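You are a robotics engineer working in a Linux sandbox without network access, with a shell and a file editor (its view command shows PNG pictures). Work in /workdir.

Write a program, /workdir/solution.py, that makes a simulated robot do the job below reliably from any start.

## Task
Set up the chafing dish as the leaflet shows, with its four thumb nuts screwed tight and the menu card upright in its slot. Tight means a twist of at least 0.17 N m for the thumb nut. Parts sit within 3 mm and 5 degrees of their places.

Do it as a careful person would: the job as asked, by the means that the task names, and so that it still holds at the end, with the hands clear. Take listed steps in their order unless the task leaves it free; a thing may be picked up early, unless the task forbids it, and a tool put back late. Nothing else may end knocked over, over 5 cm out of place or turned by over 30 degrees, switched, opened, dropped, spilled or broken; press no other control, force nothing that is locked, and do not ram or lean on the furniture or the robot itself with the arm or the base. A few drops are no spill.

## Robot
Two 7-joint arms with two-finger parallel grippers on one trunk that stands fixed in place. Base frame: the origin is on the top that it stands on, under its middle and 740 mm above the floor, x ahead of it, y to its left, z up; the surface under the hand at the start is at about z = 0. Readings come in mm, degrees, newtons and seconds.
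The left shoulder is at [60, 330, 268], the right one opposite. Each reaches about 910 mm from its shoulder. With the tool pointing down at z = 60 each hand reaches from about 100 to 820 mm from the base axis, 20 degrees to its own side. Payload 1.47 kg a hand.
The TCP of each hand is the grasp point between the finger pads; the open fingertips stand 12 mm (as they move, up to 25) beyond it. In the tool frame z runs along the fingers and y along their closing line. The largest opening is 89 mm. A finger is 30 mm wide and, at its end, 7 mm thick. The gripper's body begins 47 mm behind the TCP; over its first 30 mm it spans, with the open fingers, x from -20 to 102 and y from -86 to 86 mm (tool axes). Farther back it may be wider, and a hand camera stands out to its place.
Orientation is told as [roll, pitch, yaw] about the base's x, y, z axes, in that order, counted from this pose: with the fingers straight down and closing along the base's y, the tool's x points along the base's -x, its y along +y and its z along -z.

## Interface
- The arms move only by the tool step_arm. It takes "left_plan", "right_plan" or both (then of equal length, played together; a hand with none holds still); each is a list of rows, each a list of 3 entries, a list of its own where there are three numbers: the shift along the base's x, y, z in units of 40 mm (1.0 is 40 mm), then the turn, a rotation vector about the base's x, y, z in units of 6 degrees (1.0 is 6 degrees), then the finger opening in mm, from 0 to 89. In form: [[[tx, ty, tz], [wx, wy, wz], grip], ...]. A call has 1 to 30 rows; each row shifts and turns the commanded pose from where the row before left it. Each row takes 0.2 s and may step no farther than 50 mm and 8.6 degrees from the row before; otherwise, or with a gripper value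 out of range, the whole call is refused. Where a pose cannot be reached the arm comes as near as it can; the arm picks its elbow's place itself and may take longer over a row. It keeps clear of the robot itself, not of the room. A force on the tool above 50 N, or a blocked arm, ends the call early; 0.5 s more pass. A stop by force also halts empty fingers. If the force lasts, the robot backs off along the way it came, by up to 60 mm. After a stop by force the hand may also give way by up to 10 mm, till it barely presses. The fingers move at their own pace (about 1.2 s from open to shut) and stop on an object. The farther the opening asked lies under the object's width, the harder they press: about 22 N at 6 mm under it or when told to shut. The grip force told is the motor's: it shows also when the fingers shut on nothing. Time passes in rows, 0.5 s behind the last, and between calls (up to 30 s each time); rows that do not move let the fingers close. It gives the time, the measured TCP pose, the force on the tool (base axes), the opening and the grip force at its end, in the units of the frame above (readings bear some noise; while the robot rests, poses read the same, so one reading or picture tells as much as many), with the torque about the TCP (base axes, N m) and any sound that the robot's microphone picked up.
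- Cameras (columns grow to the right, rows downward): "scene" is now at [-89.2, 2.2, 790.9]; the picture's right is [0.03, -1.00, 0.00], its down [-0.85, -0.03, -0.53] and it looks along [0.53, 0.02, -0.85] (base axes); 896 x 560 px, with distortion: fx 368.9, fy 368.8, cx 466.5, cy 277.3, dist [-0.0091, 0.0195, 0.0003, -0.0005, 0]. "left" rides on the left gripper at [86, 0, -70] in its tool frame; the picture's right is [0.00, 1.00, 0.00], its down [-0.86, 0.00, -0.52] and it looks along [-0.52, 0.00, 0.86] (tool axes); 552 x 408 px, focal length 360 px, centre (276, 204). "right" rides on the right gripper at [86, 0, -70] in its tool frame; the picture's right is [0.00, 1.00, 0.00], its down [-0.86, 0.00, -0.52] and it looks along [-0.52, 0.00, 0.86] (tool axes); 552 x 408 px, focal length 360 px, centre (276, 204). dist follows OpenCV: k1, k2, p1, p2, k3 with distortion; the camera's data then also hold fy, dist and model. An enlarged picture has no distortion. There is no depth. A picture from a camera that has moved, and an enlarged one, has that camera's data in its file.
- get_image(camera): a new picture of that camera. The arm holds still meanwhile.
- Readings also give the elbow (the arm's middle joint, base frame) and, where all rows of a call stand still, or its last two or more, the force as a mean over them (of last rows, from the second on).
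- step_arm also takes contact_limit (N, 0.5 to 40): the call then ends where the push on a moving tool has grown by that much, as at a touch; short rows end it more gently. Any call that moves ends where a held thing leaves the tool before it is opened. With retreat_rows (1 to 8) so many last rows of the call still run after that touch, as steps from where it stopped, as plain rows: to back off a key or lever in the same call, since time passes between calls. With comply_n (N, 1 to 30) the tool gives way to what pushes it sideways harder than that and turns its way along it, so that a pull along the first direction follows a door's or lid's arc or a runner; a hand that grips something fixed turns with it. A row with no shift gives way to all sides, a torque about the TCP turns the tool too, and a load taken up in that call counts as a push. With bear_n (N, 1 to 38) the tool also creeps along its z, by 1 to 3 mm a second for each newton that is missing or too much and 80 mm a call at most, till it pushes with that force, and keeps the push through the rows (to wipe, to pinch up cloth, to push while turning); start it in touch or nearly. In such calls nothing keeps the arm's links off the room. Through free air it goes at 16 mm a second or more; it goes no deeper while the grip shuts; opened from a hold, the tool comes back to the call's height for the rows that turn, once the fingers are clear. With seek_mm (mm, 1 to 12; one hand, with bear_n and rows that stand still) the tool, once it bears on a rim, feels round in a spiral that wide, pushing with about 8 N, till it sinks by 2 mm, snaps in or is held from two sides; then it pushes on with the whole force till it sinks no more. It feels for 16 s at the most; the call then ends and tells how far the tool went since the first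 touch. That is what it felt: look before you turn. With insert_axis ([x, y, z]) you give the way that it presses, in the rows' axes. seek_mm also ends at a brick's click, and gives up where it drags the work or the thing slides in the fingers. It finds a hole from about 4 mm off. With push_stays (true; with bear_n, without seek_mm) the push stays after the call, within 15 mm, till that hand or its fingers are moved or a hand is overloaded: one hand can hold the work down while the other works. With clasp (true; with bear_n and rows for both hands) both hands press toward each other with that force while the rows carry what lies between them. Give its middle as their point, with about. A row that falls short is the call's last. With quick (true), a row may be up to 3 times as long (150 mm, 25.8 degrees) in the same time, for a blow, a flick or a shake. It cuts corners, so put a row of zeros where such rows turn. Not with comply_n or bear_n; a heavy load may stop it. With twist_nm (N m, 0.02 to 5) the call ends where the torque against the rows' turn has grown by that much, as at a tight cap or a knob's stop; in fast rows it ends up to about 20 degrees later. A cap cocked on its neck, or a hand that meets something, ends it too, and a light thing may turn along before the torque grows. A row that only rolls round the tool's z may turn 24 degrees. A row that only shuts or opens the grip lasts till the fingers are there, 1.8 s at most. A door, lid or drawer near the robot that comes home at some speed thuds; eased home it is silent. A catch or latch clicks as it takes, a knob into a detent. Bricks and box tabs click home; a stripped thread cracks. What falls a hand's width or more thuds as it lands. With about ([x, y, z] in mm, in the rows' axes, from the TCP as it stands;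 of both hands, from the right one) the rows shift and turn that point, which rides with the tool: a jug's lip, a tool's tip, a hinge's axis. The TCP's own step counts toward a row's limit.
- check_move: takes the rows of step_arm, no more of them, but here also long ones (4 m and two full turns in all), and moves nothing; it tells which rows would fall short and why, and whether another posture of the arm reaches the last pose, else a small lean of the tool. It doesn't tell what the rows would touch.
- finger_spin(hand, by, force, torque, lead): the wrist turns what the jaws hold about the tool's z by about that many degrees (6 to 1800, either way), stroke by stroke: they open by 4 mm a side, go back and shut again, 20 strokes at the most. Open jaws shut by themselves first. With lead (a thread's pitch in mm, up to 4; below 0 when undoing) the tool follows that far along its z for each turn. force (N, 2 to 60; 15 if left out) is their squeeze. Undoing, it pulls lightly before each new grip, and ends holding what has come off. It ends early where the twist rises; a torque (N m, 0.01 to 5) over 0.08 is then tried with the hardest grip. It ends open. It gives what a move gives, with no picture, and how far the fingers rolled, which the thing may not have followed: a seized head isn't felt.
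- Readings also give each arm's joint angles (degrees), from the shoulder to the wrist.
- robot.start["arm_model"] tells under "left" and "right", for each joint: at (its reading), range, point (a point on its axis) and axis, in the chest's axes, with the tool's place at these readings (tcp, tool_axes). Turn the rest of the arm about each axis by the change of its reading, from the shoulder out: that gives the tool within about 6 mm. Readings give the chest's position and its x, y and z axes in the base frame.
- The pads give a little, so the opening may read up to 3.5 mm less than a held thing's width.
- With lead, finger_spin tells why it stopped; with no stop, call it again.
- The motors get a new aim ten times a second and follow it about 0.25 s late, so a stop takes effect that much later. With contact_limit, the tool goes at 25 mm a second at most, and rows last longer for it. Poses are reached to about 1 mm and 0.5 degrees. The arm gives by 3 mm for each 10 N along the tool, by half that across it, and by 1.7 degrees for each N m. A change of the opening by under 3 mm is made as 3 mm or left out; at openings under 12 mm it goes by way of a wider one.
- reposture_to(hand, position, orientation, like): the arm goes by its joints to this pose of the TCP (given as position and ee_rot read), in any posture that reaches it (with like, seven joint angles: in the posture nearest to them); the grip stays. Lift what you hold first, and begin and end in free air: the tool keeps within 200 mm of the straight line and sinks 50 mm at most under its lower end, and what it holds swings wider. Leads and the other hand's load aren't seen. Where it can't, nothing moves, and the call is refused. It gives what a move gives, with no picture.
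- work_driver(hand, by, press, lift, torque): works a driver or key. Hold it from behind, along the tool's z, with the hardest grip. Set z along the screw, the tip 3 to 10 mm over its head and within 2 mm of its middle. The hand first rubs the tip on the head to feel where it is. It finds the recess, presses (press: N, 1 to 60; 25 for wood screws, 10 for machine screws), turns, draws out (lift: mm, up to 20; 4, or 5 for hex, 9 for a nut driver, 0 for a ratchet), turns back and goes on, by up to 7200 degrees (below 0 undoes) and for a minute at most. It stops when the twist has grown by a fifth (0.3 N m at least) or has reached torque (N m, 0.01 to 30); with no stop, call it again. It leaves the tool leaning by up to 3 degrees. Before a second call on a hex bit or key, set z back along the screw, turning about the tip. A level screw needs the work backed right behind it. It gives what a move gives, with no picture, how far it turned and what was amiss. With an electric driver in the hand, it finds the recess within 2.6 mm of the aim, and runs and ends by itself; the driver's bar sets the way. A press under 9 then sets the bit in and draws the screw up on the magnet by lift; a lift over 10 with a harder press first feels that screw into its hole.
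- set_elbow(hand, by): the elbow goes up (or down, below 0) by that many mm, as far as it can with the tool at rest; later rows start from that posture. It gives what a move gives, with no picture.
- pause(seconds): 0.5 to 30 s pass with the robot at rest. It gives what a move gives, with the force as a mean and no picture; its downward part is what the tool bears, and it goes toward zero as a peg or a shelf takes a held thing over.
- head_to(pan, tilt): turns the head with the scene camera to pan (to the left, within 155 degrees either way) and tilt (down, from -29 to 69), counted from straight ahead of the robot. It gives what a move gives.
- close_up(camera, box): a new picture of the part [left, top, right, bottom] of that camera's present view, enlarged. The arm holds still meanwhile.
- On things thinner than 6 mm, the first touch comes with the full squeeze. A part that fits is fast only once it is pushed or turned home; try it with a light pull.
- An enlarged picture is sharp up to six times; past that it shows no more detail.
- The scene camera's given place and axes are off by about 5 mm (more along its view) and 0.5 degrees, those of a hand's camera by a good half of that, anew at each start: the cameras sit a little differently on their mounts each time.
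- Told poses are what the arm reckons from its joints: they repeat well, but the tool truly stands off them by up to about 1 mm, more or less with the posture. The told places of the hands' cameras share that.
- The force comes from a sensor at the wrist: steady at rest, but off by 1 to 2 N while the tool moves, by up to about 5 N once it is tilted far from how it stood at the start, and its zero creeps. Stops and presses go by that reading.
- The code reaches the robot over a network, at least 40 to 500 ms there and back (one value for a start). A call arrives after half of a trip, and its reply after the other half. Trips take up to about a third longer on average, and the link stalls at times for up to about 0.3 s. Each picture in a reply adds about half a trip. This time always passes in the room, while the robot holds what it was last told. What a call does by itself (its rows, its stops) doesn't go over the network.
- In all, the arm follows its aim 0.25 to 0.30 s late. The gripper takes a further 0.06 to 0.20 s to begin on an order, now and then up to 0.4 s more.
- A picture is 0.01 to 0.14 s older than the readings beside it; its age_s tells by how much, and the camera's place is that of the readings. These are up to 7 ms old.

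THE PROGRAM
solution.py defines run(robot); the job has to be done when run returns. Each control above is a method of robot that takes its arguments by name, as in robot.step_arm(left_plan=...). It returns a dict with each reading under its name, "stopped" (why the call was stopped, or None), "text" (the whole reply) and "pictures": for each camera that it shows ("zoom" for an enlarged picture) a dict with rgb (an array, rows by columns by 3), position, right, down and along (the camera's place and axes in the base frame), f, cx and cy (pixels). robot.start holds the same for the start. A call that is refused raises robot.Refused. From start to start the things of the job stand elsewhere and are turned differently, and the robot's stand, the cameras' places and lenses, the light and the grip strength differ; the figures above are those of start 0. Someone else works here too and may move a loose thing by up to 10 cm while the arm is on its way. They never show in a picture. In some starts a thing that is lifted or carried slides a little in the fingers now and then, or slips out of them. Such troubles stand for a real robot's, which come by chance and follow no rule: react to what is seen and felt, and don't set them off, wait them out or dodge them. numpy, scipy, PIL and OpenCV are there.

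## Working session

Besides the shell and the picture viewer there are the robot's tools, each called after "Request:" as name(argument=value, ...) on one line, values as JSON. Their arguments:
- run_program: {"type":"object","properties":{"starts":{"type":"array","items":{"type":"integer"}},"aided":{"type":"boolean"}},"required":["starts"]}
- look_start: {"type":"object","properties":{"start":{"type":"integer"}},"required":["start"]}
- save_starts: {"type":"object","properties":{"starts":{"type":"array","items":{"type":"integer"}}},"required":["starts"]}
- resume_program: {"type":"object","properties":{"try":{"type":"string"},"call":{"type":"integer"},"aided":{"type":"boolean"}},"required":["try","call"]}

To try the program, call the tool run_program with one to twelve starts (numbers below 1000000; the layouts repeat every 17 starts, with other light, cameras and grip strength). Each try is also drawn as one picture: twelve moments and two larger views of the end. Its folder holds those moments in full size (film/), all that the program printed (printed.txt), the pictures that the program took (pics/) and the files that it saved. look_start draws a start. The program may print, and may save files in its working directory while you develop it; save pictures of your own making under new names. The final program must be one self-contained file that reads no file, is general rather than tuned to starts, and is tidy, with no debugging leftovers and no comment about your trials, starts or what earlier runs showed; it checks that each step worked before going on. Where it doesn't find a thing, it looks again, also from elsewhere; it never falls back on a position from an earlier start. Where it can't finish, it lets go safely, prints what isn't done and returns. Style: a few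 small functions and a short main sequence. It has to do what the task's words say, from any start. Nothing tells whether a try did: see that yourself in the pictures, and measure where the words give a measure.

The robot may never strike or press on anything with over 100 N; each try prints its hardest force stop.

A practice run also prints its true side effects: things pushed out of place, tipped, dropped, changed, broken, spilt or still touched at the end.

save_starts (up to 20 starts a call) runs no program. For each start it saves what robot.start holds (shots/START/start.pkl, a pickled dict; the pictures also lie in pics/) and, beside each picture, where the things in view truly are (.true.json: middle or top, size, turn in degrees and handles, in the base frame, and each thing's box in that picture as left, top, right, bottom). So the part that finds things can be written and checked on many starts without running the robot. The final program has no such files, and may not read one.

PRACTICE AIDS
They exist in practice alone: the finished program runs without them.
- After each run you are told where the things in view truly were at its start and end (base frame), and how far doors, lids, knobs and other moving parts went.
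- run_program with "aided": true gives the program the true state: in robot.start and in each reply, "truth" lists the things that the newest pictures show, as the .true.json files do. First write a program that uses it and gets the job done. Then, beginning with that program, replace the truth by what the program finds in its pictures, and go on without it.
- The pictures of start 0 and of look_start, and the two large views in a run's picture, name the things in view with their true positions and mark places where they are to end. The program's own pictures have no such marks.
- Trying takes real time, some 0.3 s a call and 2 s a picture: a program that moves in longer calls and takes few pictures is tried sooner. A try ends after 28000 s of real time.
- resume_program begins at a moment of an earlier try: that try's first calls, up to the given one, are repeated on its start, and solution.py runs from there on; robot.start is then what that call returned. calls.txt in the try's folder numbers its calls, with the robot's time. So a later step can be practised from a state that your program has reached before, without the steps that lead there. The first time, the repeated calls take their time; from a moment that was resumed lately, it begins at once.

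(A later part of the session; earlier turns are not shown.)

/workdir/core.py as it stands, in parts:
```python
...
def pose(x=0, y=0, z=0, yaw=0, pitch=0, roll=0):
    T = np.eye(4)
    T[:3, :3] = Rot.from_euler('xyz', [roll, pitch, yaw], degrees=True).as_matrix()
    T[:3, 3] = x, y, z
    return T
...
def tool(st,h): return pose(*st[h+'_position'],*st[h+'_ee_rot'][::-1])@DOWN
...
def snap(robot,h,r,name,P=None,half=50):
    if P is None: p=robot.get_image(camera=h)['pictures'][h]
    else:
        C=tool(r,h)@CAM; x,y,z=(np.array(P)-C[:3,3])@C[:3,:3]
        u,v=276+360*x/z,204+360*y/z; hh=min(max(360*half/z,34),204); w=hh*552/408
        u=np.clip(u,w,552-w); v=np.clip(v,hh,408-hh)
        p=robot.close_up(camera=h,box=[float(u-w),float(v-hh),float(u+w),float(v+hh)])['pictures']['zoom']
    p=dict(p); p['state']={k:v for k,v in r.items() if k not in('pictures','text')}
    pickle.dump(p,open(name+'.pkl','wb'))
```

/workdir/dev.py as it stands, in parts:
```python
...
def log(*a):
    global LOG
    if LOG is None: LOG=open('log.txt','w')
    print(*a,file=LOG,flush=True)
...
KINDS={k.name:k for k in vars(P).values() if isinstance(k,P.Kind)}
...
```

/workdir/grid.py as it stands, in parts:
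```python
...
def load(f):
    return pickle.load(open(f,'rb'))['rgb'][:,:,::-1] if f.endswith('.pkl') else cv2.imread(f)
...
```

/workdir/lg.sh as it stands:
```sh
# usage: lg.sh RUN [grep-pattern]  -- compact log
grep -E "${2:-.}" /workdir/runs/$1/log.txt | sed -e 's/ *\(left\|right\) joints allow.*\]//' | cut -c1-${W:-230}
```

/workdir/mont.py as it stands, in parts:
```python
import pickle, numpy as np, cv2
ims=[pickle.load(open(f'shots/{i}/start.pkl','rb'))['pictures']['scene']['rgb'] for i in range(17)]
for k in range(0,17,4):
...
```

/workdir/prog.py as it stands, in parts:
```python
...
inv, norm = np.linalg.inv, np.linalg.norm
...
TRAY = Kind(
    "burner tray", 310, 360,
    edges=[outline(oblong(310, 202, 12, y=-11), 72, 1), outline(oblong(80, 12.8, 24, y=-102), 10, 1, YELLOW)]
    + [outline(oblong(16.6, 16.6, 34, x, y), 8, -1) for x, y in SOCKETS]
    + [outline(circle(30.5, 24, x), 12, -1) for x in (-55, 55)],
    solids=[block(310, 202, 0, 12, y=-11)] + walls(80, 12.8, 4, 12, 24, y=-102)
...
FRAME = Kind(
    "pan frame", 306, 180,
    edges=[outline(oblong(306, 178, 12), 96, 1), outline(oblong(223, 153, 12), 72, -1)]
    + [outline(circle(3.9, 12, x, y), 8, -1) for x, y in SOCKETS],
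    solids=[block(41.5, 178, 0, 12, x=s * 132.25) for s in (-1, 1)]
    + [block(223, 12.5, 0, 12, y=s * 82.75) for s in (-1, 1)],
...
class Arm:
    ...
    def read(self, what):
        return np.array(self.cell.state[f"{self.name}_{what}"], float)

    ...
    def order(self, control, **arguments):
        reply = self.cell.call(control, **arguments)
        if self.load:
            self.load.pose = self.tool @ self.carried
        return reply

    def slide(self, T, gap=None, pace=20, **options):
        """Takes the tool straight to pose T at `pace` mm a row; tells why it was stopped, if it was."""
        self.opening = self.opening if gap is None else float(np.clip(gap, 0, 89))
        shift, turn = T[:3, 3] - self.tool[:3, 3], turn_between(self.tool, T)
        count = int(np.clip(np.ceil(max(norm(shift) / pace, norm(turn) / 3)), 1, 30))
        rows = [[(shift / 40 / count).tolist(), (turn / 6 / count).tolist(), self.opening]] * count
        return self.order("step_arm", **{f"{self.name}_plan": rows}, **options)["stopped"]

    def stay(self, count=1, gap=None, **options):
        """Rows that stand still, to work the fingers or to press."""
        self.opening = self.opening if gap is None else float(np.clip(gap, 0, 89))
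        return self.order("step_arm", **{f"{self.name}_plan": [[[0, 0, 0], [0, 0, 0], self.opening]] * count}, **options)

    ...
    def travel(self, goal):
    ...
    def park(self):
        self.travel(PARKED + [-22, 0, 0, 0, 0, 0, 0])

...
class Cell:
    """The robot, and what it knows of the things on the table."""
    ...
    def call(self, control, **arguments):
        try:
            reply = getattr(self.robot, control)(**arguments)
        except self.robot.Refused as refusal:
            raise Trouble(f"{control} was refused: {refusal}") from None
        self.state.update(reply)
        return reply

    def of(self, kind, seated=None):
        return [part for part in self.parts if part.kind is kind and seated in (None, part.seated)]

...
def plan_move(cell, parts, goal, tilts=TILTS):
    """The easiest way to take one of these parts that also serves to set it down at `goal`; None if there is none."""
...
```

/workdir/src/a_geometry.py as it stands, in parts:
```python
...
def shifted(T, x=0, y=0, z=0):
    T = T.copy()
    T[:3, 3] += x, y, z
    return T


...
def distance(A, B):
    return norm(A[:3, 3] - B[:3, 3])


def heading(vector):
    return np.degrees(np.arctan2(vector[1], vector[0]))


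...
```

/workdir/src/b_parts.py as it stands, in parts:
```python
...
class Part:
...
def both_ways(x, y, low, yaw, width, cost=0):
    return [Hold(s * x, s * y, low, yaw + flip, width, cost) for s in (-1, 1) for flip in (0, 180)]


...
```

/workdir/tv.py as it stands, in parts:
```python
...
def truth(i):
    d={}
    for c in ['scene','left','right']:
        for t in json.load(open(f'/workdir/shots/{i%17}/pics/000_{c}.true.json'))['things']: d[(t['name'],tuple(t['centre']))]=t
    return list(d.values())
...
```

```bash
cd /workdir; python3 -c "
import json
for t in json.load(open('shots/5/pics/000_scene.true.json'))['things']:
    print(t)
import tv
for i in range(17):
    d={t['name']:t for t in tv.truth(i)}
    print(i,*[(n.split()[-1],[round(v) for v in d[n]['centre'][:2]],round(d[n]['yaw'])) for n in ('burner tray','pan frame','water pan','leaflet') if n in d])
" | cut -c1-250; cat build.sh
```

```text
{'name': 'burner tray', 'centre': [543.0, 113.0, 17.0], 'size': [310.0, 202.0, 34.0], 'yaw': 91.0, 'tilt': 0, 'foot_top_z': [0.0, 34.0], 'box': [432, 292, 559, 374]}
{'name': 'square leg', 'centre': [732.0, -47.0, 66.0], 'size': [16.0, 16.0, 121.0], 'yaw': 91.0, 'tilt': 0, 'foot_top_z': [5.0, 126.0]}
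{'name': 'square leg', 'centre': [732.0, 3.0, 66.0], 'size': [16.0, 16.0, 121.0], 'yaw': 91.0, 'tilt': 0, 'foot_top_z': [5.0, 126.0], 'box': [546, 260, 553, 283]}
{'name': 'square leg', 'centre': [731.0, 53.0, 66.0], 'size': [16.0, 16.0, 121.0], 'yaw': 91.0, 'tilt': 0, 'foot_top_z': [5.0, 126.0], 'box': [528, 256, 538, 284]}
{'name': 'square leg', 'centre': [730.0, 103.0, 66.0], 'size': [16.0, 16.0, 121.0], 'yaw': 91.0, 'tilt': 0, 'foot_top_z': [5.0, 126.0], 'box': [512, 253, 521, 282]}
{'name': 'fuel can', 'centre': [751.0, 449.0, 21.0], 'size': [58.0, 58.0, 42.0], 'yaw': 85.0, 'tilt': 0, 'foot_top_z': [0.0, 42.0], 'box': [401, 245, 420, 265]}
{'name': 'fuel can', 'centre': [759.0, 560.0, 21.0], 'size': [58.0, 58.0, 42.0], 'yaw': 89.0, 'tilt': 0, 'foot_top_z': [0.0, 42.0], 'box': [370, 238, 390, 257]}
{'name': 'pan frame', 'centre': [674.0, -273.0, 6.0], 'size': [306.0, 178.0, 12.0], 'yaw': 93.0, 'tilt': 0, 'foot_top_z': [0.0, 12.0], 'box': [587, 294, 713, 363]}
{'name': 'water pan', 'centre': [476.0, -209.0, 35.0], 'size': [236.0, 166.0, 70.0], 'yaw': 90.0, 'tilt': 0, 'foot_top_z': [0.0, 70.0], 'box': [572, 333, 686, 421]}
{'name': 'food dish', 'centre': [470.0, 366.0, 32.0], 'size': [102.0, 138.0, 64.0], 'yaw': -180.0, 'tilt': 0, 'foot_top_z': [0.0, 64.0], 'box': [366, 298, 429, 349]}
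{'name': 'dish lid', 'centre': [601.0, 365.0, 16.0], 'size': [100.0, 138.0, 31.0], 'yaw': 173.0, 'tilt': 0, 'foot_top_z': [0.0, 31.0], 'box': [390, 278, 447, 315]}
{'name': 'food dish', 'centre': [432.0, 527.0, 32.0], 'size': [102.0, 138.0, 64.0], 'yaw': 177.0, 'tilt': 0, 'foot_top_z': [0.0, 64.0], 'box': [325, 296, 369, 348]}
{'name': 'dish lid', 'centre': [563.0, 560.0, 16.0], 'size': [100.0, 138.0, 31.0], 'yaw': 179.0, 'tilt': 0, 'foot_top_z': [0.0, 31.0], 'box': [328, 275, 381, 306]}
{'name': 'menu card', 'centre': [729.0, 198.0, 33.0], 'size': [70.0, 4.0, 55.0], 'yaw': 91.0, 'tilt': 0, 'foot_top_z': [5.0, 60.0], 'box': [473, 263, 496, 277]}
{'name': 'thumb nut', 'centre': [767.0, 320.0, 10.0], 'size': [25.0, 25.0, 20.0], 'yaw': 88.0, 'tilt': 0, 'foot_top_z': [0.0, 20.0], 'box': [446, 258, 454, 266]}
{'name': 'thumb nut', 'centre': [780.0, 370.0, 10.0], 'size': [25.0, 25.0, 20.0], 'yaw': 93.0, 'tilt': 0, 'foot_top_z': [0.0, 20.0], 'box': [433, 252, 441, 260]}
0 ('tray', [525, -119], 138) ('frame', [891, -307], 139) ('pan', [684, -392], 133)
1 ('tray', [567, 108], 88) ('frame', [691, -251], 90) ('pan', [480, -203], 89)
2 ('tray', [522, -91], 134) ('frame', [909, -268], 134) ('pan', [695, -391], 143)
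3 ('tray', [524, -118], 132) ('frame', [858, -268], 139) ('pan', [692, -432], 134)
4 ('tray', [556, -86], 139) ('frame', [880, -277], 135) ('pan', [709, -426], 141)
5 ('tray', [543, 113], 91) ('frame', [674, -273], 93) ('pan', [476, -209], 90)
6 ('tray', [539, -94], 133) ('frame', [870, -260], 133) ('pan', [695, -374], 136)
7 ('tray', [531, -95], 136) ('frame', [874, -317], 137) ('pan', [697, -437], 133)
8 ('tray', [566, -86], 140) ('frame', [866, -264], 138) ('pan', [727, -404], 134)
9 ('tray', [528, -102], 128) ('frame', [890, -272], 138) ('pan', [714, -397], 138)
10 ('tray', [573, -90], 135) ('frame', [903, -290], 136) ('pan', [723, -409], 135)
11 ('tray', [539, -98], 134) ('frame', [887, -310], 131) ('pan', [716, -428], 134)
12 ('tray', [530, -110], 144) ('frame', [894, -260], 133) ('pan', [696, -395], 130)
13 ('tray', [551, 93], 84) ('frame', [675, -245], 90) ('pan', [467, -260], 93)
14 ('tray', [537, -117], 131) ('frame', [900, -285], 135) ('pan', [709, -410], 142)
15 ('tray', [545, -101], 133) ('frame', [872, -249], 136) ('pan', [717, -405], 127)
16 ('tray', [549, -81], 140) ('frame', [903, -270], 133) ('pan', [710, -404], 133)
cd /workdir; cat src/[a-z]_*.py > prog.py
```

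```bash
cd /workdir; cat > aid.py <<'E'
"""experiments with the true state"""
from exp import *
def truth_parts(cell,box=None):
    r=cell.call('close_up',camera='scene',box=box or [200,100,800,475])
    return r['truth']
def true_part(t):
    k=dev.KINDS[t['name'].replace('square ','')]
    T=pose(t['centre'][0],t['centre'][1],t['foot_top_z'][0],t['yaw'])
    if k is TRAY: T=T@pose(y=11)
    return Part(k,T)
def quick_ready(robot):
    cell=Cell(robot)
    for arm in cell.arms: arm.slide(shifted(arm.tool, z=430 - arm.tool[2, 3]), pace=35)
    for arm in cell.arms: arm.park()
    cell.call("head_to", pan=0, tilt=52)
    cell.head = cell.call("get_image", camera="scene")["pictures"]["scene"]
    cell.parts=[true_part(t) for t in truth_parts(cell) if t['name'].replace('square ','') in dev.KINDS and t['name']!='leaflet']
    return cell
def seen(arm,name):
    r=arm.order('close_up',camera=arm.name,box=[0,0,552,408])
    return next((t for t in r['truth'] if t['name']==name),None)
E
cat > solution.py <<'E'
import sys; sys.path.insert(0,'/workdir')
from aid import *
@guard
def run(robot):
    cell=quick_ready(robot); arm=cell.arms[1]; fr=cell.of(FRAME)[0]
    modes={'end':(both_ways(132.25,0,1.2,90,41.5),32,False),'endlow':(both_ways(132.25,0,1.2,90,41.5),0,True),'long':(both_ways(0,82.75,1.2,0,12.5),0,True)}
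    for rep in range(3):
      for name,(holds,g,touch) in modes.items():
        FRAME.holds=holds
        t=next(t for t in truth_parts(cell) if t['name']=='pan frame'); fr.pose=true_part(t).pose
        plan=plan_move(cell,[fr],fr.pose); arm=plan.arm; w=plan.hold.width
        arm.travel(plan.joints); arm.stay(gap=w+16)
        for h in (25,0):
            t=seen(arm,'pan frame'); new=true_part(t).pose
            if abs(heading((inv(fr.pose)@new)[:3,0]))>90: new=new@pose(yaw=180)
            fr.pose=new
            arm.slide(shifted(fr.pose@plan.grasp,z=h),**({} if h else dict(contact_limit=6)))
        if touch:
            arm.stay(gap=w+4); arm.slide(shifted(arm.tool,z=-5),pace=1,contact_limit=4)
        z0=arm.tool[2,3]; arm.stay(gap=g); out=[f'{name} z{z0:.1f} F{arm.read("finger_force")} g{arm.read("finger_gap")}']
        for dz,pace in ((25,8),(75,20),(-60,20),(60,30),(-60,30),(60,40)):
            s=arm.slide(shifted(arm.tool,z=dz),pace=pace)
            if s: out.append('DROP'); break
            t=seen(arm,'pan frame'); out.append(f"{t and t['tilt']}/{arm.read('finger_gap')}")
        else: arm.slide(shifted(arm.tool,z=z0+3-arm.tool[2,3]),pace=10)
        log('== R',*out)
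        arm.stay(gap=w+16); arm.slide(shifted(arm.tool,z=200-arm.tool[2,3]),pace=30); arm.park()
E
```

```text
(no output)
```

Request:
run_program(starts=[5,22,1,13], aided=true)

```text
start 5: the program ran to its end; ended at 296 s after 225 calls; force stops 0; side effects: none; picture: runs/014_start5/film.png
truly, at the start (base frame, mm): burner tray middle [543.0, 113.0, 17.0], turned 91.0 degrees; square leg middle [732.0, -47.0, 66.0], turned 91.0 degrees; square leg middle [732.0, 3.0, 66.0], turned 91.0 degrees; square leg middle [731.0, 53.0, 66.0], turned 91.0 degrees; square leg middle [730.0, 103.0, 66.0], turned 91.0 degrees; fuel can middle [751.0, 449.0, 21.0], turned 85.0 degrees; fuel can middle [759.0, 560.0, 21.0], turned 89.0 degrees; pan frame middle [674.0, -273.0, 6.0], turned 93.0 degrees; water pan middle [476.0, -209.0, 35.0], turned 90.0 degrees; food dish middle [470.0, 366.0, 32.0], turned -180.0 degrees; dish lid middle [601.0, 365.0, 16.0], turned 173.0 degrees; food dish middle [432.0, 527.0, 32.0], turned 177.0 degrees; dish lid middle [563.0, 560.0, 16.0], turned 179.0 degrees; menu card middle [729.0, 198.0, 33.0], turned 91.0 degrees; thumb nut middle [767.0, 320.0, 10.0], turned 88.0 degrees; thumb nut middle [780.0, 370.0, 10.0], turned 93.0 degrees
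truly, at the end (base frame, mm): burner tray middle [543.0, 113.0, 17.0], turned 91.0 degrees; square leg middle [732.0, -47.0, 66.0], turned 91.0 degrees; square leg middle [732.0, 3.0, 66.0], turned 91.0 degrees; square leg middle [731.0, 53.0, 66.0], turned 91.0 degrees; square leg middle [730.0, 103.0, 66.0], turned 91.0 degrees; fuel can middle [751.0, 449.0, 21.0], turned 85.0 degrees; fuel can middle [759.0, 560.0, 21.0], turned 89.0 degrees; pan frame middle [684.0, -334.0, 6.0], turned 97.0 degrees; water pan middle [476.0, -209.0, 35.0], turned 90.0 degrees; food dish middle [470.0, 366.0, 32.0], turned -180.0 degrees; dish lid middle [601.0, 365.0, 16.0], turned 173.0 degrees; food dish middle [432.0, 527.0, 32.0], turned 177.0 degrees; dish lid middle [563.0, 560.0, 16.0], turned 179.0 degrees; menu card middle [729.0, 198.0, 33.0], turned 91.0 degrees; thumb nut middle [767.0, 320.0, 10.0], turned 88.0 degrees; thumb nut middle [780.0, 370.0, 10.0], turned 93.0 degrees

start 22: the program ran to its end; ended at 340 s after 236 calls; force stops 0; side effects: none; picture: runs/014_start22/film.png
truly, at the start (base frame, mm): burner tray middle [543.0, 113.0, 17.0], turned 91.0 degrees; square leg middle [732.0, -47.0, 66.0], turned 91.0 degrees; square leg middle [732.0, 3.0, 66.0], turned 91.0 degrees; square leg middle [731.0, 53.0, 66.0], turned 91.0 degrees; square leg middle [730.0, 103.0, 66.0], turned 91.0 degrees; fuel can middle [751.0, 449.0, 21.0], turned 85.0 degrees; pan frame middle [674.0, -273.0, 6.0], turned 93.0 degrees; water pan middle [476.0, -209.0, 35.0], turned 90.0 degrees; food dish middle [470.0, 366.0, 32.0], turned -180.0 degrees; dish lid middle [601.0, 365.0, 16.0], turned 173.0 degrees; food dish middle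 [432.0, 527.0, 32.0], turned 177.0 degrees; dish lid middle [563.0, 560.0, 16.0], turned 179.0 degrees; menu card middle [729.0, 198.0, 33.0], turned 91.0 degrees; thumb nut middle [767.0, 320.0, 10.0], turned 88.0 degrees; thumb nut middle [780.0, 370.0, 10.0], turned 93.0 degrees; thumb nut middle [711.0, 301.0, 10.0], turned 102.0 degrees
truly, at the end (base frame, mm): burner tray middle [543.0, 113.0, 17.0], turned 91.0 degrees; square leg middle [732.0, -47.0, 66.0], turned 91.0 degrees; square leg middle [732.0, 3.0, 66.0], turned 91.0 degrees; square leg middle [731.0, 53.0, 66.0], turned 91.0 degrees; square leg middle [730.0, 103.0, 66.0], turned 91.0 degrees; fuel can middle [751.0, 449.0, 21.0], turned 85.0 degrees; fuel can middle [759.0, 560.0, 21.0], turned 89.0 degrees; pan frame middle [669.0, -268.0, 6.0], turned 93.0 degrees; water pan middle [476.0, -209.0, 35.0], turned 90.0 degrees; food dish middle [470.0, 366.0, 32.0], turned -180.0 degrees; dish lid middle [601.0, 365.0, 16.0], turned 173.0 degrees; food dish middle [432.0, 527.0, 32.0], turned 177.0 degrees; dish lid middle [563.0, 560.0, 16.0], turned 179.0 degrees; menu card middle [729.0, 198.0, 33.0], turned 91.0 degrees; thumb nut middle [767.0, 320.0, 10.0], turned 88.0 degrees; thumb nut middle [780.0, 370.0, 10.0], turned 93.0 degrees

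start 1: the program ran to its end; ended at 271 s after 235 calls; force stops 0; side effects: none; picture: runs/014_start1/film.png
truly, at the start (base frame, mm): burner tray middle [567.0, 108.0, 17.0], turned 88.0 degrees; square leg middle [734.0, -37.0, 66.0], turned 95.0 degrees; square leg middle [730.0, 13.0, 66.0], turned 95.0 degrees; square leg middle [726.0, 63.0, 66.0], turned 95.0 degrees; square leg middle [722.0, 113.0, 66.0], turned 95.0 degrees; fuel can middle [759.0, 442.0, 21.0], turned 99.0 degrees; fuel can middle [720.0, 532.0, 21.0], turned 84.0 degrees; pan frame middle [691.0, -251.0, 6.0], turned 90.0 degrees; water pan middle [480.0, -203.0, 35.0], turned 89.0 degrees; food dish middle [474.0, 360.0, 32.0], turned -167.0 degrees; dish lid middle [606.0, 357.0, 16.0], turned -180.0 degrees; food dish middle [416.0, 528.0, 32.0], turned -175.0 degrees; dish lid middle [587.0, 540.0, 16.0], turned -169.0 degrees; menu card middle [714.0, 207.0, 33.0], turned 95.0 degrees; thumb nut middle [762.0, 309.0, 10.0], turned 80.0 degrees; thumb nut middle [687.0, 419.0, 10.0], turned 79.0 degrees
truly, at the end (base frame, mm): burner tray middle [567.0, 108.0, 17.0], turned 88.0 degrees; square leg middle [734.0, -37.0, 66.0], turned 95.0 degrees; square leg middle [730.0, 13.0, 66.0], turned 95.0 degrees; square leg middle [726.0, 63.0, 66.0], turned 95.0 degrees; square leg middle [722.0, 113.0, 66.0], turned 95.0 degrees; fuel can middle [759.0, 442.0, 21.0], turned 99.0 degrees; fuel can middle [720.0, 532.0, 21.0], turned 84.0 degrees; pan frame middle [693.0, -250.0, 6.0], turned 90.0 degrees; water pan middle [480.0, -203.0, 35.0], turned 89.0 degrees; food dish middle [474.0, 360.0, 32.0], turned -167.0 degrees; dish lid middle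 [606.0, 357.0, 16.0], turned -180.0 degrees; food dish middle [416.0, 528.0, 32.0], turned -175.0 degrees; dish lid middle [587.0, 540.0, 16.0], turned -169.0 degrees; menu card middle [714.0, 207.0, 33.0], turned 95.0 degrees; thumb nut middle [762.0, 309.0, 10.0], turned 80.0 degrees; thumb nut middle [687.0, 419.0, 10.0], turned 79.0 degrees

start 13: the program ran to its end; ended at 235 s after 212 calls; force stops 0; side effects: none; picture: runs/014_start13/film.png
truly, at the start (base frame, mm): burner tray middle [551.0, 93.0, 17.0], turned 84.0 degrees; square leg middle [711.0, -41.0, 66.0], turned 89.0 degrees; square leg middle [713.0, 9.0, 66.0], turned 89.0 degrees; square leg middle [714.0, 59.0, 66.0], turned 89.0 degrees; square leg middle [715.0, 109.0, 66.0], turned 89.0 degrees; fuel can middle [733.0, 433.0, 21.0], turned 87.0 degrees; fuel can middle [727.0, 565.0, 21.0], turned 87.0 degrees; pan frame middle [675.0, -245.0, 6.0], turned 90.0 degrees; water pan middle [467.0, -260.0, 35.0], turned 93.0 degrees; food dish middle [458.0, 351.0, 32.0], turned -175.0 degrees; dish lid middle [597.0, 359.0, 16.0], turned -171.0 degrees; food dish middle [353.0, 524.0, 32.0], turned 157.0 degrees; dish lid middle [605.0, 551.0, 16.0], turned -166.0 degrees; menu card middle [718.0, 204.0, 33.0], turned 89.0 degrees; thumb nut middle [756.0, 310.0, 10.0], turned 96.0 degrees; thumb nut middle [769.0, 371.0, 10.0], turned 101.0 degrees
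truly, at the end (base frame, mm): burner tray middle [551.0, 93.0, 17.0], turned 84.0 degrees; square leg middle [711.0, -41.0, 66.0], turned 89.0 degrees; square leg middle [713.0, 9.0, 66.0], turned 89.0 degrees; square leg middle [714.0, 59.0, 66.0], turned 89.0 degrees; square leg middle [715.0, 109.0, 66.0], turned 89.0 degrees; fuel can middle [733.0, 433.0, 21.0], turned 87.0 degrees; fuel can middle [727.0, 565.0, 21.0], turned 87.0 degrees; pan frame middle [689.0, -235.0, 6.0], turned 94.0 degrees; water pan middle [467.0, -260.0, 35.0], turned 93.0 degrees; food dish middle [458.0, 351.0, 32.0], turned -175.0 degrees; dish lid middle [597.0, 359.0, 16.0], turned -171.0 degrees; food dish middle [353.0, 524.0, 32.0], turned 157.0 degrees; dish lid middle [605.0, 551.0, 16.0], turned -166.0 degrees; menu card middle [718.0, 204.0, 33.0], turned 89.0 degrees; thumb nut middle [756.0, 310.0, 10.0], turned 96.0 degrees; thumb nut middle [769.0, 371.0, 10.0], turned 101.0 degrees
```

```bash
cd /workdir; for s in 5 22 1 13; do echo $s; sh lg.sh 014_start$s '== R'; done
```

```text
5
== R end z24.7 F23.3 g41.2 1/40.8 1/40.8 1/40.8 1/40.8 1/40.8 1/40.8
== R endlow z35.9 F19.6 g0.0 0/0.0 0/0.0 0/0.0 0/0.0 0/0.0 0/0.0
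== R long z25.9 F26.9 g12.0 2/12.0 2/12.0 2/12.0 2/12.0 2/12.0 2/12.0
== R end z23.9 F24.3 g40.8 1/40.8 1/40.8 1/40.8 1/40.8 1/40.8 1/40.8
== R endlow z24.5 F26.1 g40.8 0/40.8 1/40.8 0/40.8 9/41.5 7/41.5 8/41.5
== R long z25.9 F26.7 g12.0 2/12.0 DROP
== R end z24.6 F23.1 g41.2 1/40.8 1/40.8 1/40.8 4/41.2 4/41.2 4/41.2
== R endlow z24.1 F25.7 g40.8 0/40.8 0/40.8 0/40.8 0/40.8 0/40.8 0/40.8
== R long z26.2 F27.2 g12.0 2/12.0 2/12.0 2/12.0 2/12.0 2/12.0 2/12.0
22
== R end z24.8 F23.5 g40.9 1/40.9 1/40.9 1/40.9 1/40.9 1/40.9 1/40.9
== R endlow z23.3 F27.7 g40.9 0/40.9 1/40.9 1/40.9 1/40.9 1/40.9 1/40.9
== R long z25.2 F27.9 g11.9 1/11.9 2/11.9 2/11.9 2/11.9 2/11.9 2/11.9
== R end z24.7 F24.9 g40.9 1/40.9 1/40.9 1/40.9 1/40.9 1/40.9 2/40.9
== R endlow z23.6 F28.0 g40.9 0/40.9 1/40.9 0/40.9 1/40.9 1/40.9 1/40.9
== R long z25.4 F28.1 g11.9 1/11.9 2/11.9 2/11.9 2/11.9 2/11.9 2/11.9
== R end z25.4 F24.8 g40.9 1/40.9 1/40.9 1/40.9 1/40.9 1/40.9 1/41.3
== R endlow z23.4 F27.7 g40.9 0/40.9 0/40.9 0/40.9 0/40.9 0/40.9 0/40.9
== R long z25.2 F27.8 g11.9 1/11.9 2/11.9 2/11.9 2/11.9 2/11.9 2/11.9
1
== R end z25.0 F24.4 g41.1 1/40.8 1/40.8 1/40.8 1/40.8 1/40.8 1/40.8
== R endlow z23.5 F28.2 g41.1 0/40.8 0/40.8 0/40.8 0/40.8 0/40.8 0/40.8
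== R long z25.4 F27.6 g11.9 2/11.9 1/11.9 1/11.9 2/11.9 2/11.9 2/11.9
== R end z25.1 F25.0 g40.8 0/40.8 0/40.8 0/40.8 0/40.8 0/40.8 0/40.8
== R endlow z23.4 F27.3 g40.8 0/40.8 0/40.8 0/40.8 0/40.8 0/40.8 0/40.8
== R long z25.3 F28.4 g11.9 1/11.9 2/11.9 2/11.9 2/11.9 2/11.9 2/11.9
== R end z24.8 F25.2 g41.1 0/40.8 1/40.8 1/40.8 1/40.8 1/40.8 1/40.8
== R endlow z23.7 F27.8 g41.1 0/40.8 0/40.8 0/40.8 0/40.8 0/40.8 0/40.8
== R long z25.2 F28.0 g11.9 1/11.9 1/11.9 2/11.9 2/11.9 2/11.9 2/11.9
13
== R end z23.5 F22.6 g40.9 2/41.2 2/41.2 DROP
== R endlow z24.6 F25.7 g40.9 1/40.9 1/41.2 2/41.2 DROP
== R long z26.1 F25.5 g11.9 2/11.9 DROP
== R end z24.8 F22.6 g40.9 2/41.2 2/41.2 2/41.2 3/41.2 3/41.2 3/41.2
== R endlow z24.5 F25.7 g40.9 1/40.9 2/41.2 2/41.2 2/41.2 2/41.2 2/41.2
== R long z26.2 F26.0 g11.9 2/11.9 2/11.9 2/12.5 3/12.5 2/12.5 3/12.5
== R end z25.5 F22.8 g41.2 3/41.2 3/41.2 3/41.2 3/41.2 3/41.2 3/41.2
== R endlow z24.7 F25.5 g40.9 1/40.9 2/41.2 2/41.2 2/41.2 2/41.2 2/41.2
== R long z25.9 F26.3 g11.9 3/11.9 2/12.5 2/12.5 3/12.5 3/12.5 3/12.5
```

```bash
cd /workdir; for s in 5 3 0; do echo $s; sh lg.sh 013_start$s '== over|RESULT' | tr '\n' ' ' | sed 's/== //g' | sed -E 's/([0-9]\.[0-9])[0-9]+/\1/g'; echo; done; for s in 5 13; do W=200 sh lg.sh 014_start$s 'left the tool|thud|sound' ; done; W=170 sh lg.sh 013_start5 'fit (leg|fuel)' | awk 'NR<45' | cut -c1-170
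```

```text
5
over 1.4 RESULT (0.2 0.6 -0.1|-0.4 -0.3 -165.0) over 0.3 RESULT (-0.4 -0.5 0.8|-0.2 0.0 -75.0) over 0.3 RESULT (-0.4 -0.0 -0.9|-0.1 -0.1 0.7) over 0.1 RESULT (-0.5 -0.4 0.0|0.0 -0.0 0.6) over 19.0 over -0.8 RESULT (-0.1 0.5 -1.1|-0.2 -0.3 90.1) over 0.0 RESULT (-0.1 0.8 -0.4|-0.1 0.4 -89.8) 
3
over -0.5 RESULT (-0.4 -0.1 0.3|-0.4 -0.0 135.0) over 0.8 RESULT (0.1 0.3 0.3|-0.3 0.0 135.0) over 0.0 RESULT (0.0 0.4 -1.3|0.2 -0.2 -0.1) over -2.5 RESULT (0.4 0.2 -1.2|0.2 -0.0 -89.7) over 0.5 RESULT (0.1 0.1 -0.0|0.2 0.1 0.3) over 19.9 over 0.1 RESULT (2.4 -2.0 1.4|-1.0 0.9 88.9) 
0
over 1.2 RESULT (0.1 0.1 0.4|0.1 0.0 -165.0) over 0.8 RESULT (-0.1 -0.5 0.7|0.1 0.0 -120.0) over -0.4 RESULT (-0.1 0.6 -0.2|-0.1 0.3 0.7) over 0.0 RESULT (-0.9 -0.0 0.1|-0.1 -0.2 -0.5) over 18.5 over -2.9 RESULT (-0.2 0.6 -0.0|-0.0 -0.2 89.4) over 0.2 RESULT (0.0 0.6 -0.4|0.0 -0.0 89.7) 
     t194.0/200 [613.1, -341.7, 123.5] [-0.1, -0.2, 95.1] F [0.1, 0.1, 0.1] M [-0.02, 0.01, -0.01] gap 0.0 22.1 stopped in row 4 (right hand): the held thing left the tool; the commanded pose is now t
     t25.6/25 [675.8, -378.0, 65.1] [0.3, 0.3, -179.7] F [0.4, 0.2, 0.4] M [-0.03, 0.05, -0.01] gap 32.0 0.1 stopped in row 3 (right hand): the held thing left the tool; the commanded pose is now the 
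     t47.9/48 [673.3, -376.3, 125.1] [-0.2, 0.2, -179.9] F [0.1, 0.0, 0.0] M [0.0, 0.0, 0.01] gap 1.7 1.3 stopped in row 2 (right hand): the held thing left the tool; the commanded pose is now the mea
     t68.6/67 [753.9, -242.5, 126.9] [0.1, 0.0, 90.6] F [0.1, -0.1, 0.1] M [0.01, 0.02, -0.01] gap 0.0 17.4 stopped in row 4 (right hand): the held thing left the tool; the commanded pose is now the m
   fit fuel can 1 OK q0.86 n74 (750.5 450.4 -0.0|0.0 0.0 -0.0) d [ 0.05 11.55 -0.  ] [0. 0. 0.] err[-0.5  1.4 -1. ] yaw-0.0 tilt0 0.0s
   fit fuel can 1 OK q0.81 n76 (758.8 561.3 0.0|0.0 -0.0 -0.0) d [ 0.04 13.08  0.  ] [0. 0. 0.] err[-0.2  1.3 -1. ] yaw-0.0 tilt0 0.0s
   fit fuel can 1 OK q0.84 n71 (749.6 448.3 -0.0|0.0 -0.0 -0.0) d [-0.93 -2.11 -0.  ] [0. 0. 0.] err[-1.4 -0.7 -1. ] yaw-0.0 tilt0 0.0s
   fit fuel can 1 OK q0.87 n66 (749.5 448.6 0.0|0.0 -0.0 -0.0) d [-0.1   0.35  0.  ] [0. 0. 0.] err[-1.5 -0.4 -1. ] yaw-0.0 tilt0 0.0s
   fit fuel can 1 OK q0.84 n65 (749.5 448.8 0.0|0.0 -0.0 -0.0) d [0.   0.23 0.  ] [ 0. -0.  0.] err[-1.5 -0.2 -1. ] yaw-0.0 tilt0 0.0s
   fit fuel can 1 OK q0.85 n65 (749.8 449.0 100.8|-0.2 -0.1 -0.0) d [ 0.56 -0.05  1.37] [-0.12 -0.21 -0.  ] err[-1.2  0.  -0.2] yaw-0.0 tilt0 0.0s
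   fit fuel can 1 OK q0.71 n65 (534.1 59.8 111.3|0.1 0.1 -73.6) d [ 0.05  0.49 -0.88] [ 0.35 -0.23  0.  ] err[ 0.1  0.8 -0.7] yaw0.4 tilt0 0.0s
   fit fuel can 1 OK q0.79 n65 (531.6 58.0 41.3|0.7 0.2 -73.7) d [-0.08  0.48 -0.52] [ 0.48 -0.54  0.  ] err[-0.7  0.9 -0.7] yaw0.3 tilt0 0.0s
   fit fuel can 1 OK q0.77 n70 (531.4 58.0 11.9|-0.4 -0.3 -73.8) d [-0.63  0.18 -0.07] [-0.39  0.34  0.  ] err[-0.5  0.2 -1.1] yaw0.2 tilt0 0.0s
   fit fuel can 1 OK q0.81 n70 (757.9 558.7 0.0|0.0 -0.0 -0.0) d [-0.87 -2.65  0.  ] [0. 0. 0.] err[-1.1 -1.3 -1. ] yaw-0.0 tilt0 0.0s
   fit fuel can 1 OK q0.84 n66 (757.8 558.6 0.0|0.0 -0.0 -0.0) d [-0.09 -0.05  0.  ] [0. 0. 0.] err[-1.2 -1.4 -1. ] yaw-0.0 tilt0 0.0s
   fit fuel can 1 OK q0.87 n65 (757.6 558.8 0.0|-0.0 -0.0 -0.0) d [-0.21  0.15  0.  ] [-0.04 -0.02 -0.  ] err[-1.4 -1.2 -1. ] yaw-0.0 tilt0 0.0s
   fit fuel can 1 OK q0.78 n65 (758.0 559.1 100.0|0.1 -0.1 0.0) d [0.42 0.2  0.13] [ 0.14 -0.24 -0.  ] err[-1. -1. -1.] yaw0.0 tilt0 0.0s
   fit fuel can 1 OK q0.81 n65 (529.5 167.4 112.3|-0.0 0.1 16.4) d [ 0.12 -0.27  0.37] [-0.15 -0.12  0.  ] err[-1.5 -0.6 -0.7] yaw0.4 tilt0 0.0s
   fit fuel can 1 OK q0.81 n65 (530.2 167.2 42.2|-0.4 -0.2 16.0) d [ 0.23 -0.01  0.43] [-0.2  -0.07  0.  ] err[-1.9 -0.7 -0.8] yaw-0.0 tilt0 0.0s
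   fit fuel can 1 OK q0.76 n71 (530.4 166.6 12.8|-0.2 0.0 16.1) d [ 0.51 -0.39  0.8 ] [-0.24 -0.06 -0.  ] err[-1.6 -1.3 -0.2] yaw0.1 tilt0 0.0s
   fit leg 1 OK q0.89 n68 (729.2 102.1 5.0|0.0 -0.0 90.3) d [ 0.58 -2.01  0.  ] [-0. -0. -0.] err[-0.8 -0.9 -0.5] yaw-0.7 tilt0 0.0s
   fit leg 1 OK q0.86 n68 (729.4 102.3 5.0|0.0 -0.0 90.7) d [0.18 0.15 0.  ] [-0.   -0.    0.38] err[-0.6 -0.7 -0.5] yaw-0.3 tilt0 0.0s
   fit leg 1 OK q0.86 n68 (728.9 102.3 5.0|0.0 0.3 90.3) d [-0.5   0.03  0.  ] [-0.28 -0.   -0.45] err[-1.1 -0.4 -0.5] yaw-0.7 tilt1 0.0s
   fit leg 1 OK q0.93 n71 (727.9 101.8 103.2|0.3 0.5 90.4) d [ 0.22 -0.23 -1.18] [-0.24 -0.09  0.09] err[-1.8 -0.7 -1.3] yaw-0.6 tilt1 0.0s
   fit leg 1 OK q0.93 n71 (592.6 -23.8 110.7|0.3 0.1 91.3) d [-0.71 -0.03 -1.54] [-0.07  0.25 -0.  ] err[-2.1  0.2 -0.8] yaw-0.7 tilt0 0.0s
   fit leg 1 OK q0.92 n71 (593.7 -24.0 50.1|-0.0 0.1 90.9) d [-0.12 -0.03 -1.48] [-0.09 -0.04  0.07] err[-1.4  0.  -1.4] yaw-0.1 tilt0 0.0s
   fit leg 1 OK q0.93 n64 (593.9 -23.2 11.1|-0.1 -0.1 91.8) d [ 0.03 -0.36 -0.89] [ 0.08 -0.15  0.67] err[-1.3 -0.3 -1.4] yaw0.8 tilt0 0.0s
   fit leg 1 OK q0.86 n68 (730.1 52.3 5.0|0.0 -0.0 90.4) d [ 1.15 -1.86  0.  ] [-0.   -0.    0.07] err[-0.9 -0.7 -0.5] yaw-0.6 tilt0 0.0s
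   fit leg 1 OK q0.80 n68 (729.9 52.5 5.0|0.0 0.0 90.6) d [-0.17  0.17  0.  ] [-0.   0.   0.2] err[-1.1 -0.5 -0.5] yaw-0.4 tilt0 0.0s
   fit leg 1 OK q0.86 n68 (730.3 52.0 5.0|-0.0 0.2 90.1) d [ 0.39 -0.42 -0.  ] [-0.19 -0.   -0.51] err[-0.7 -0.8 -0.5] yaw-0.9 tilt0 0.0s
   fit leg 1 OK q0.93 n71 (730.0 51.5 105.6|0.1 0.2 90.3) d [-0.45  0.26  0.39] [0.05 0.18 0.16] err[-0.9 -0.2  0.1] yaw-0.7 tilt0 0.0s
   fit leg 1 OK q0.92 n71 (473.0 -25.0 112.5|0.0 -0.4 91.2) d [-0.62  0.3  -0.09] [0.1  0.25 0.16] err[-0.9 -0.4  0. ] yaw-0.8 tilt0 0.0s
   fit leg 1 OK q0.92 n71 (473.6 -24.9 51.6|0.5 0.2 91.1) d [-0.62 -0.05  0.1 ] [-0.03  0.19  0.09] err[-0.8  0.4  0.1] yaw-0.9 tilt0 0.0s
   fit leg 1 OK q0.91 n63 (473.9 -25.5 12.0|0.0 -0.0 91.6) d [ 0.36 -0.5   0.01] [0.03 0.02 0.59] err[-1.1 -0.5 -0.5] yaw-0.4 tilt0 0.0s
   fit leg 1 OK q0.90 n69 (730.3 2.3 5.0|0.0 -0.0 90.3) d [ 1.08 -1.9  -0.  ] [-0.   -0.   -0.04] err[-1.7 -0.7 -0.5] yaw-0.7 tilt0 0.0s
   fit leg 1 OK q0.88 n69 (730.4 2.4 5.0|0.0 0.0 89.8) d [ 0.08  0.17 -0.  ] [-0.    0.   -0.51] err[-1.6 -0.6 -0.5] yaw-1.2 tilt0 0.0s
   fit leg 1 OK q0.94 n68 (730.3 2.2 5.0|0.0 0.0 89.5) d [-0.07 -0.18 -0.  ] [-0.05  0.   -0.29] err[-1.7 -0.7 -0.5] yaw0.5 tilt0 0.0s
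   fit leg 1 OK q0.95 n71 (729.7 2.0 103.9|0.3 0.1 89.5) d [-1.01 -0.02 -0.6 ] [-0.06  0.31 -0.02] err[-2.  -0.9 -0.6] yaw0.5 tilt0 0.0s
   fit leg 1 OK q0.95 n71 (588.3 250.4 111.5|0.4 0.0 -179.2) d [-0.01 -1.08 -0.49] [-0.26 -0.05 -0.04] err[-0.7 -1.3  0. ] yaw0.8 tilt0 0.0s
   fit leg 1 OK q0.92 n71 (589.1 248.5 51.7|0.8 0.0 -178.8) d [-0.   -1.53  0.35] [-0.6  -0.06 -0.05] err[-0.9 -1.6 -0.8] yaw0.2 tilt0 0.0s
   fit leg 1 OK q0.95 n63 (588.4 249.5 10.9|-0.2 -0.3 -178.9) d [-0.53 -0.16 -1.07] [0.15 0.28 0.05] err[-0.3 -1.7 -1.6] yaw0.1 tilt0 0.0s
   fit leg 1 OK q0.88 n69 (731.1 -47.8 5.0|0.0 -0.0 90.6) d [ 1.52 -1.99 -0.  ] [-0.   0.   0.3] err[-0.9 -0.8 -0.5] yaw-0.4 tilt0 0.0s
   fit leg 1 OK q0.89 n69 (731.1 -48.0 5.0|0.0 0.0 89.9) d [ 0.03 -0.13 -0.  ] [-0.    0.   -0.69] err[-0.9 -1.  -0.5] yaw-1.1 tilt0 0.0s
   fit leg 1 OK q0.92 n69 (730.7 -47.7 5.0|-0.0 0.1 89.8) d [-0.36  0.22  0.  ] [-0.12 -0.   -0.15] err[-1.3 -0.6 -0.5] yaw-0.2 tilt0 0.0s
   fit leg 1 OK q0.95 n71 (731.0 -48.1 104.0|-0.2 0.2 89.9) d [ 0.22 -0.18  0.48] [-0.07 -0.28  0.11] err[-1.2  0.1 -1.5] yaw-0.1 tilt0 0.0s
   fit leg 1 OK q0.95 n70 (469.5 247.8 111.7|-0.2 -0.3 0.9) d [0.99 0.33 0.08] [ 0.02 -0.31  0.07] err[-0.8  1.   0.2] yaw-0.1 tilt0 0.0s
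   fit leg 1 OK q0.92 n71 (468.8 249.1 51.0|0.1 0.3 1.0) d [-0.44  0.14 -1.29] [-0.17  0.26  0.06] err[ 0.1  1.  -1.5] yaw0.0 tilt0 0.0s
   fit leg 1 OK q0.96 n65 (468.4 248.7 11.6|-0.1 0.4 1.2) d [-0.76 -0.12 -0.38] [-0.08  0.35  0.16] err[-1.3 -0.2 -0.9] yaw0.2 tilt0 0.0s
```

```bash
cd /workdir; cat >> aid.py <<'E'
def true_grab(cell,part,name,holds=None,g=0,arms=None,tilts=TILTS):
    if holds: part.kind.holds=holds
    ts=[true_part(t) for t in truth_parts(cell) if t['name'].endswith(name)]
    if ts: part.pose=min(ts,key=lambda p:distance(p.pose,part.pose)).pose
    plan=plan_move(cell,[part],part.pose,tilts); arm=plan.arm; w=plan.hold.width
    arm.travel(plan.joints); arm.stay(gap=w+16)
    for h in (60,60,0):
        r=arm.order('close_up',camera=arm.name,box=[0,0,552,408])
        new=min([true_part(t) for t in r['truth'] if t['name'].endswith(name)],key=lambda p:distance(p.pose,part.pose)).pose
        d=heading((inv(part.pose)@new)[:3,0]); per=part.kind.period
        part.pose=new@pose(yaw=-d if not per else -per*round(d/per))
        arm.slide(shifted(part.pose@plan.grasp,z=h),**({} if h else dict(contact_limit=6)))
    arm.stay(gap=g); return arm,arm.tool[2,3],w
def drop_off(arm,z0,w,held=True):
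    if held: arm.slide(shifted(arm.tool,z=z0+1-arm.tool[2,3]),pace=10)
    arm.stay(gap=w+16); arm.slide(shifted(arm.tool,z=200-arm.tool[2,3]),pace=30); arm.park()
E
cat > solution.py <<'E'
import sys; sys.path.insert(0,'/workdir')
from aid import *
@guard
def run(robot):
    cell=quick_ready(robot); fr=cell.of(FRAME)[0]
    END=both_ways(132.25,0,0.3,90,41.5)
    for rep in range(2):
        arm,z0,w=true_grab(cell,fr,'pan frame',END); out=['rest',arm.read('finger_force')]
        s=arm.slide(shifted(arm.tool,z=40),pace=3)
        for i in range(4):
            if s: break
            cell.call('pause',seconds=10); t=seen(arm,'pan frame'); out.append(t['tilt']); s=arm.read('finger_gap')<35
        out.append('slow')
        for i in range(8):
            if s: break
            s=arm.slide(shifted(arm.tool,z=60*(-1)**i),pace=5); t=seen(arm,'pan frame'); out.append(t['tilt'])
        out.append('shake')
        for step in (10,20,30,40,50,70,100,140):
            if s: break
            rows=[[[0,0,sg*step/40],[0,0,0],0] for sg in (1,0,-1,1,-1,0,0)]
            s=arm.order('step_arm',**{arm.name+'_plan':rows},**({'quick':True} if step>50 else {}))['stopped']; t=seen(arm,'pan frame'); out.append(f"{step}:{t and t['tilt']}")
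        log('== R',*out,'DROP' if s else '')
        drop_off(arm,z0,w,not s)
    can=min(cell.of(LID),key=lambda p:p.pose[1,3])
    arm,z0,w=true_grab(cell,can,'dish lid'); out=['lid']; s=arm.slide(shifted(arm.tool,z=40),pace=8)
    for i in range(30):
        if s: break
        s=arm.slide(shifted(arm.tool,z=60*(-1)**i),pace=20)
        if i%2: t=seen(arm,'dish lid'); out.append(f"{t['foot_top_z'][0]-arm.tool[2,3]+z0:.0f}/{t['tilt']}")
    log('== R',*out,'DROP' if s else ''); drop_off(arm,z0,w,not s)
    arm,z0,w=true_grab(cell,cell.of(PAN)[0],'water pan'); out=['pan']; s=arm.slide(shifted(arm.tool,z=40),pace=8); out.append(arm.read('force'))
    for i in range(20):
        if s: break
        s=arm.slide(shifted(arm.tool,z=60*(-1)**i),pace=20)
        if i%2: t=seen(arm,'water pan'); out.append(f"{t['foot_top_z'][0]-arm.tool[2,3]+z0:.0f}/{t['tilt']}")
    log('== R',*out,'DROP' if s else ''); drop_off(arm,z0,w,not s)
E
```

```text
(no output)
```

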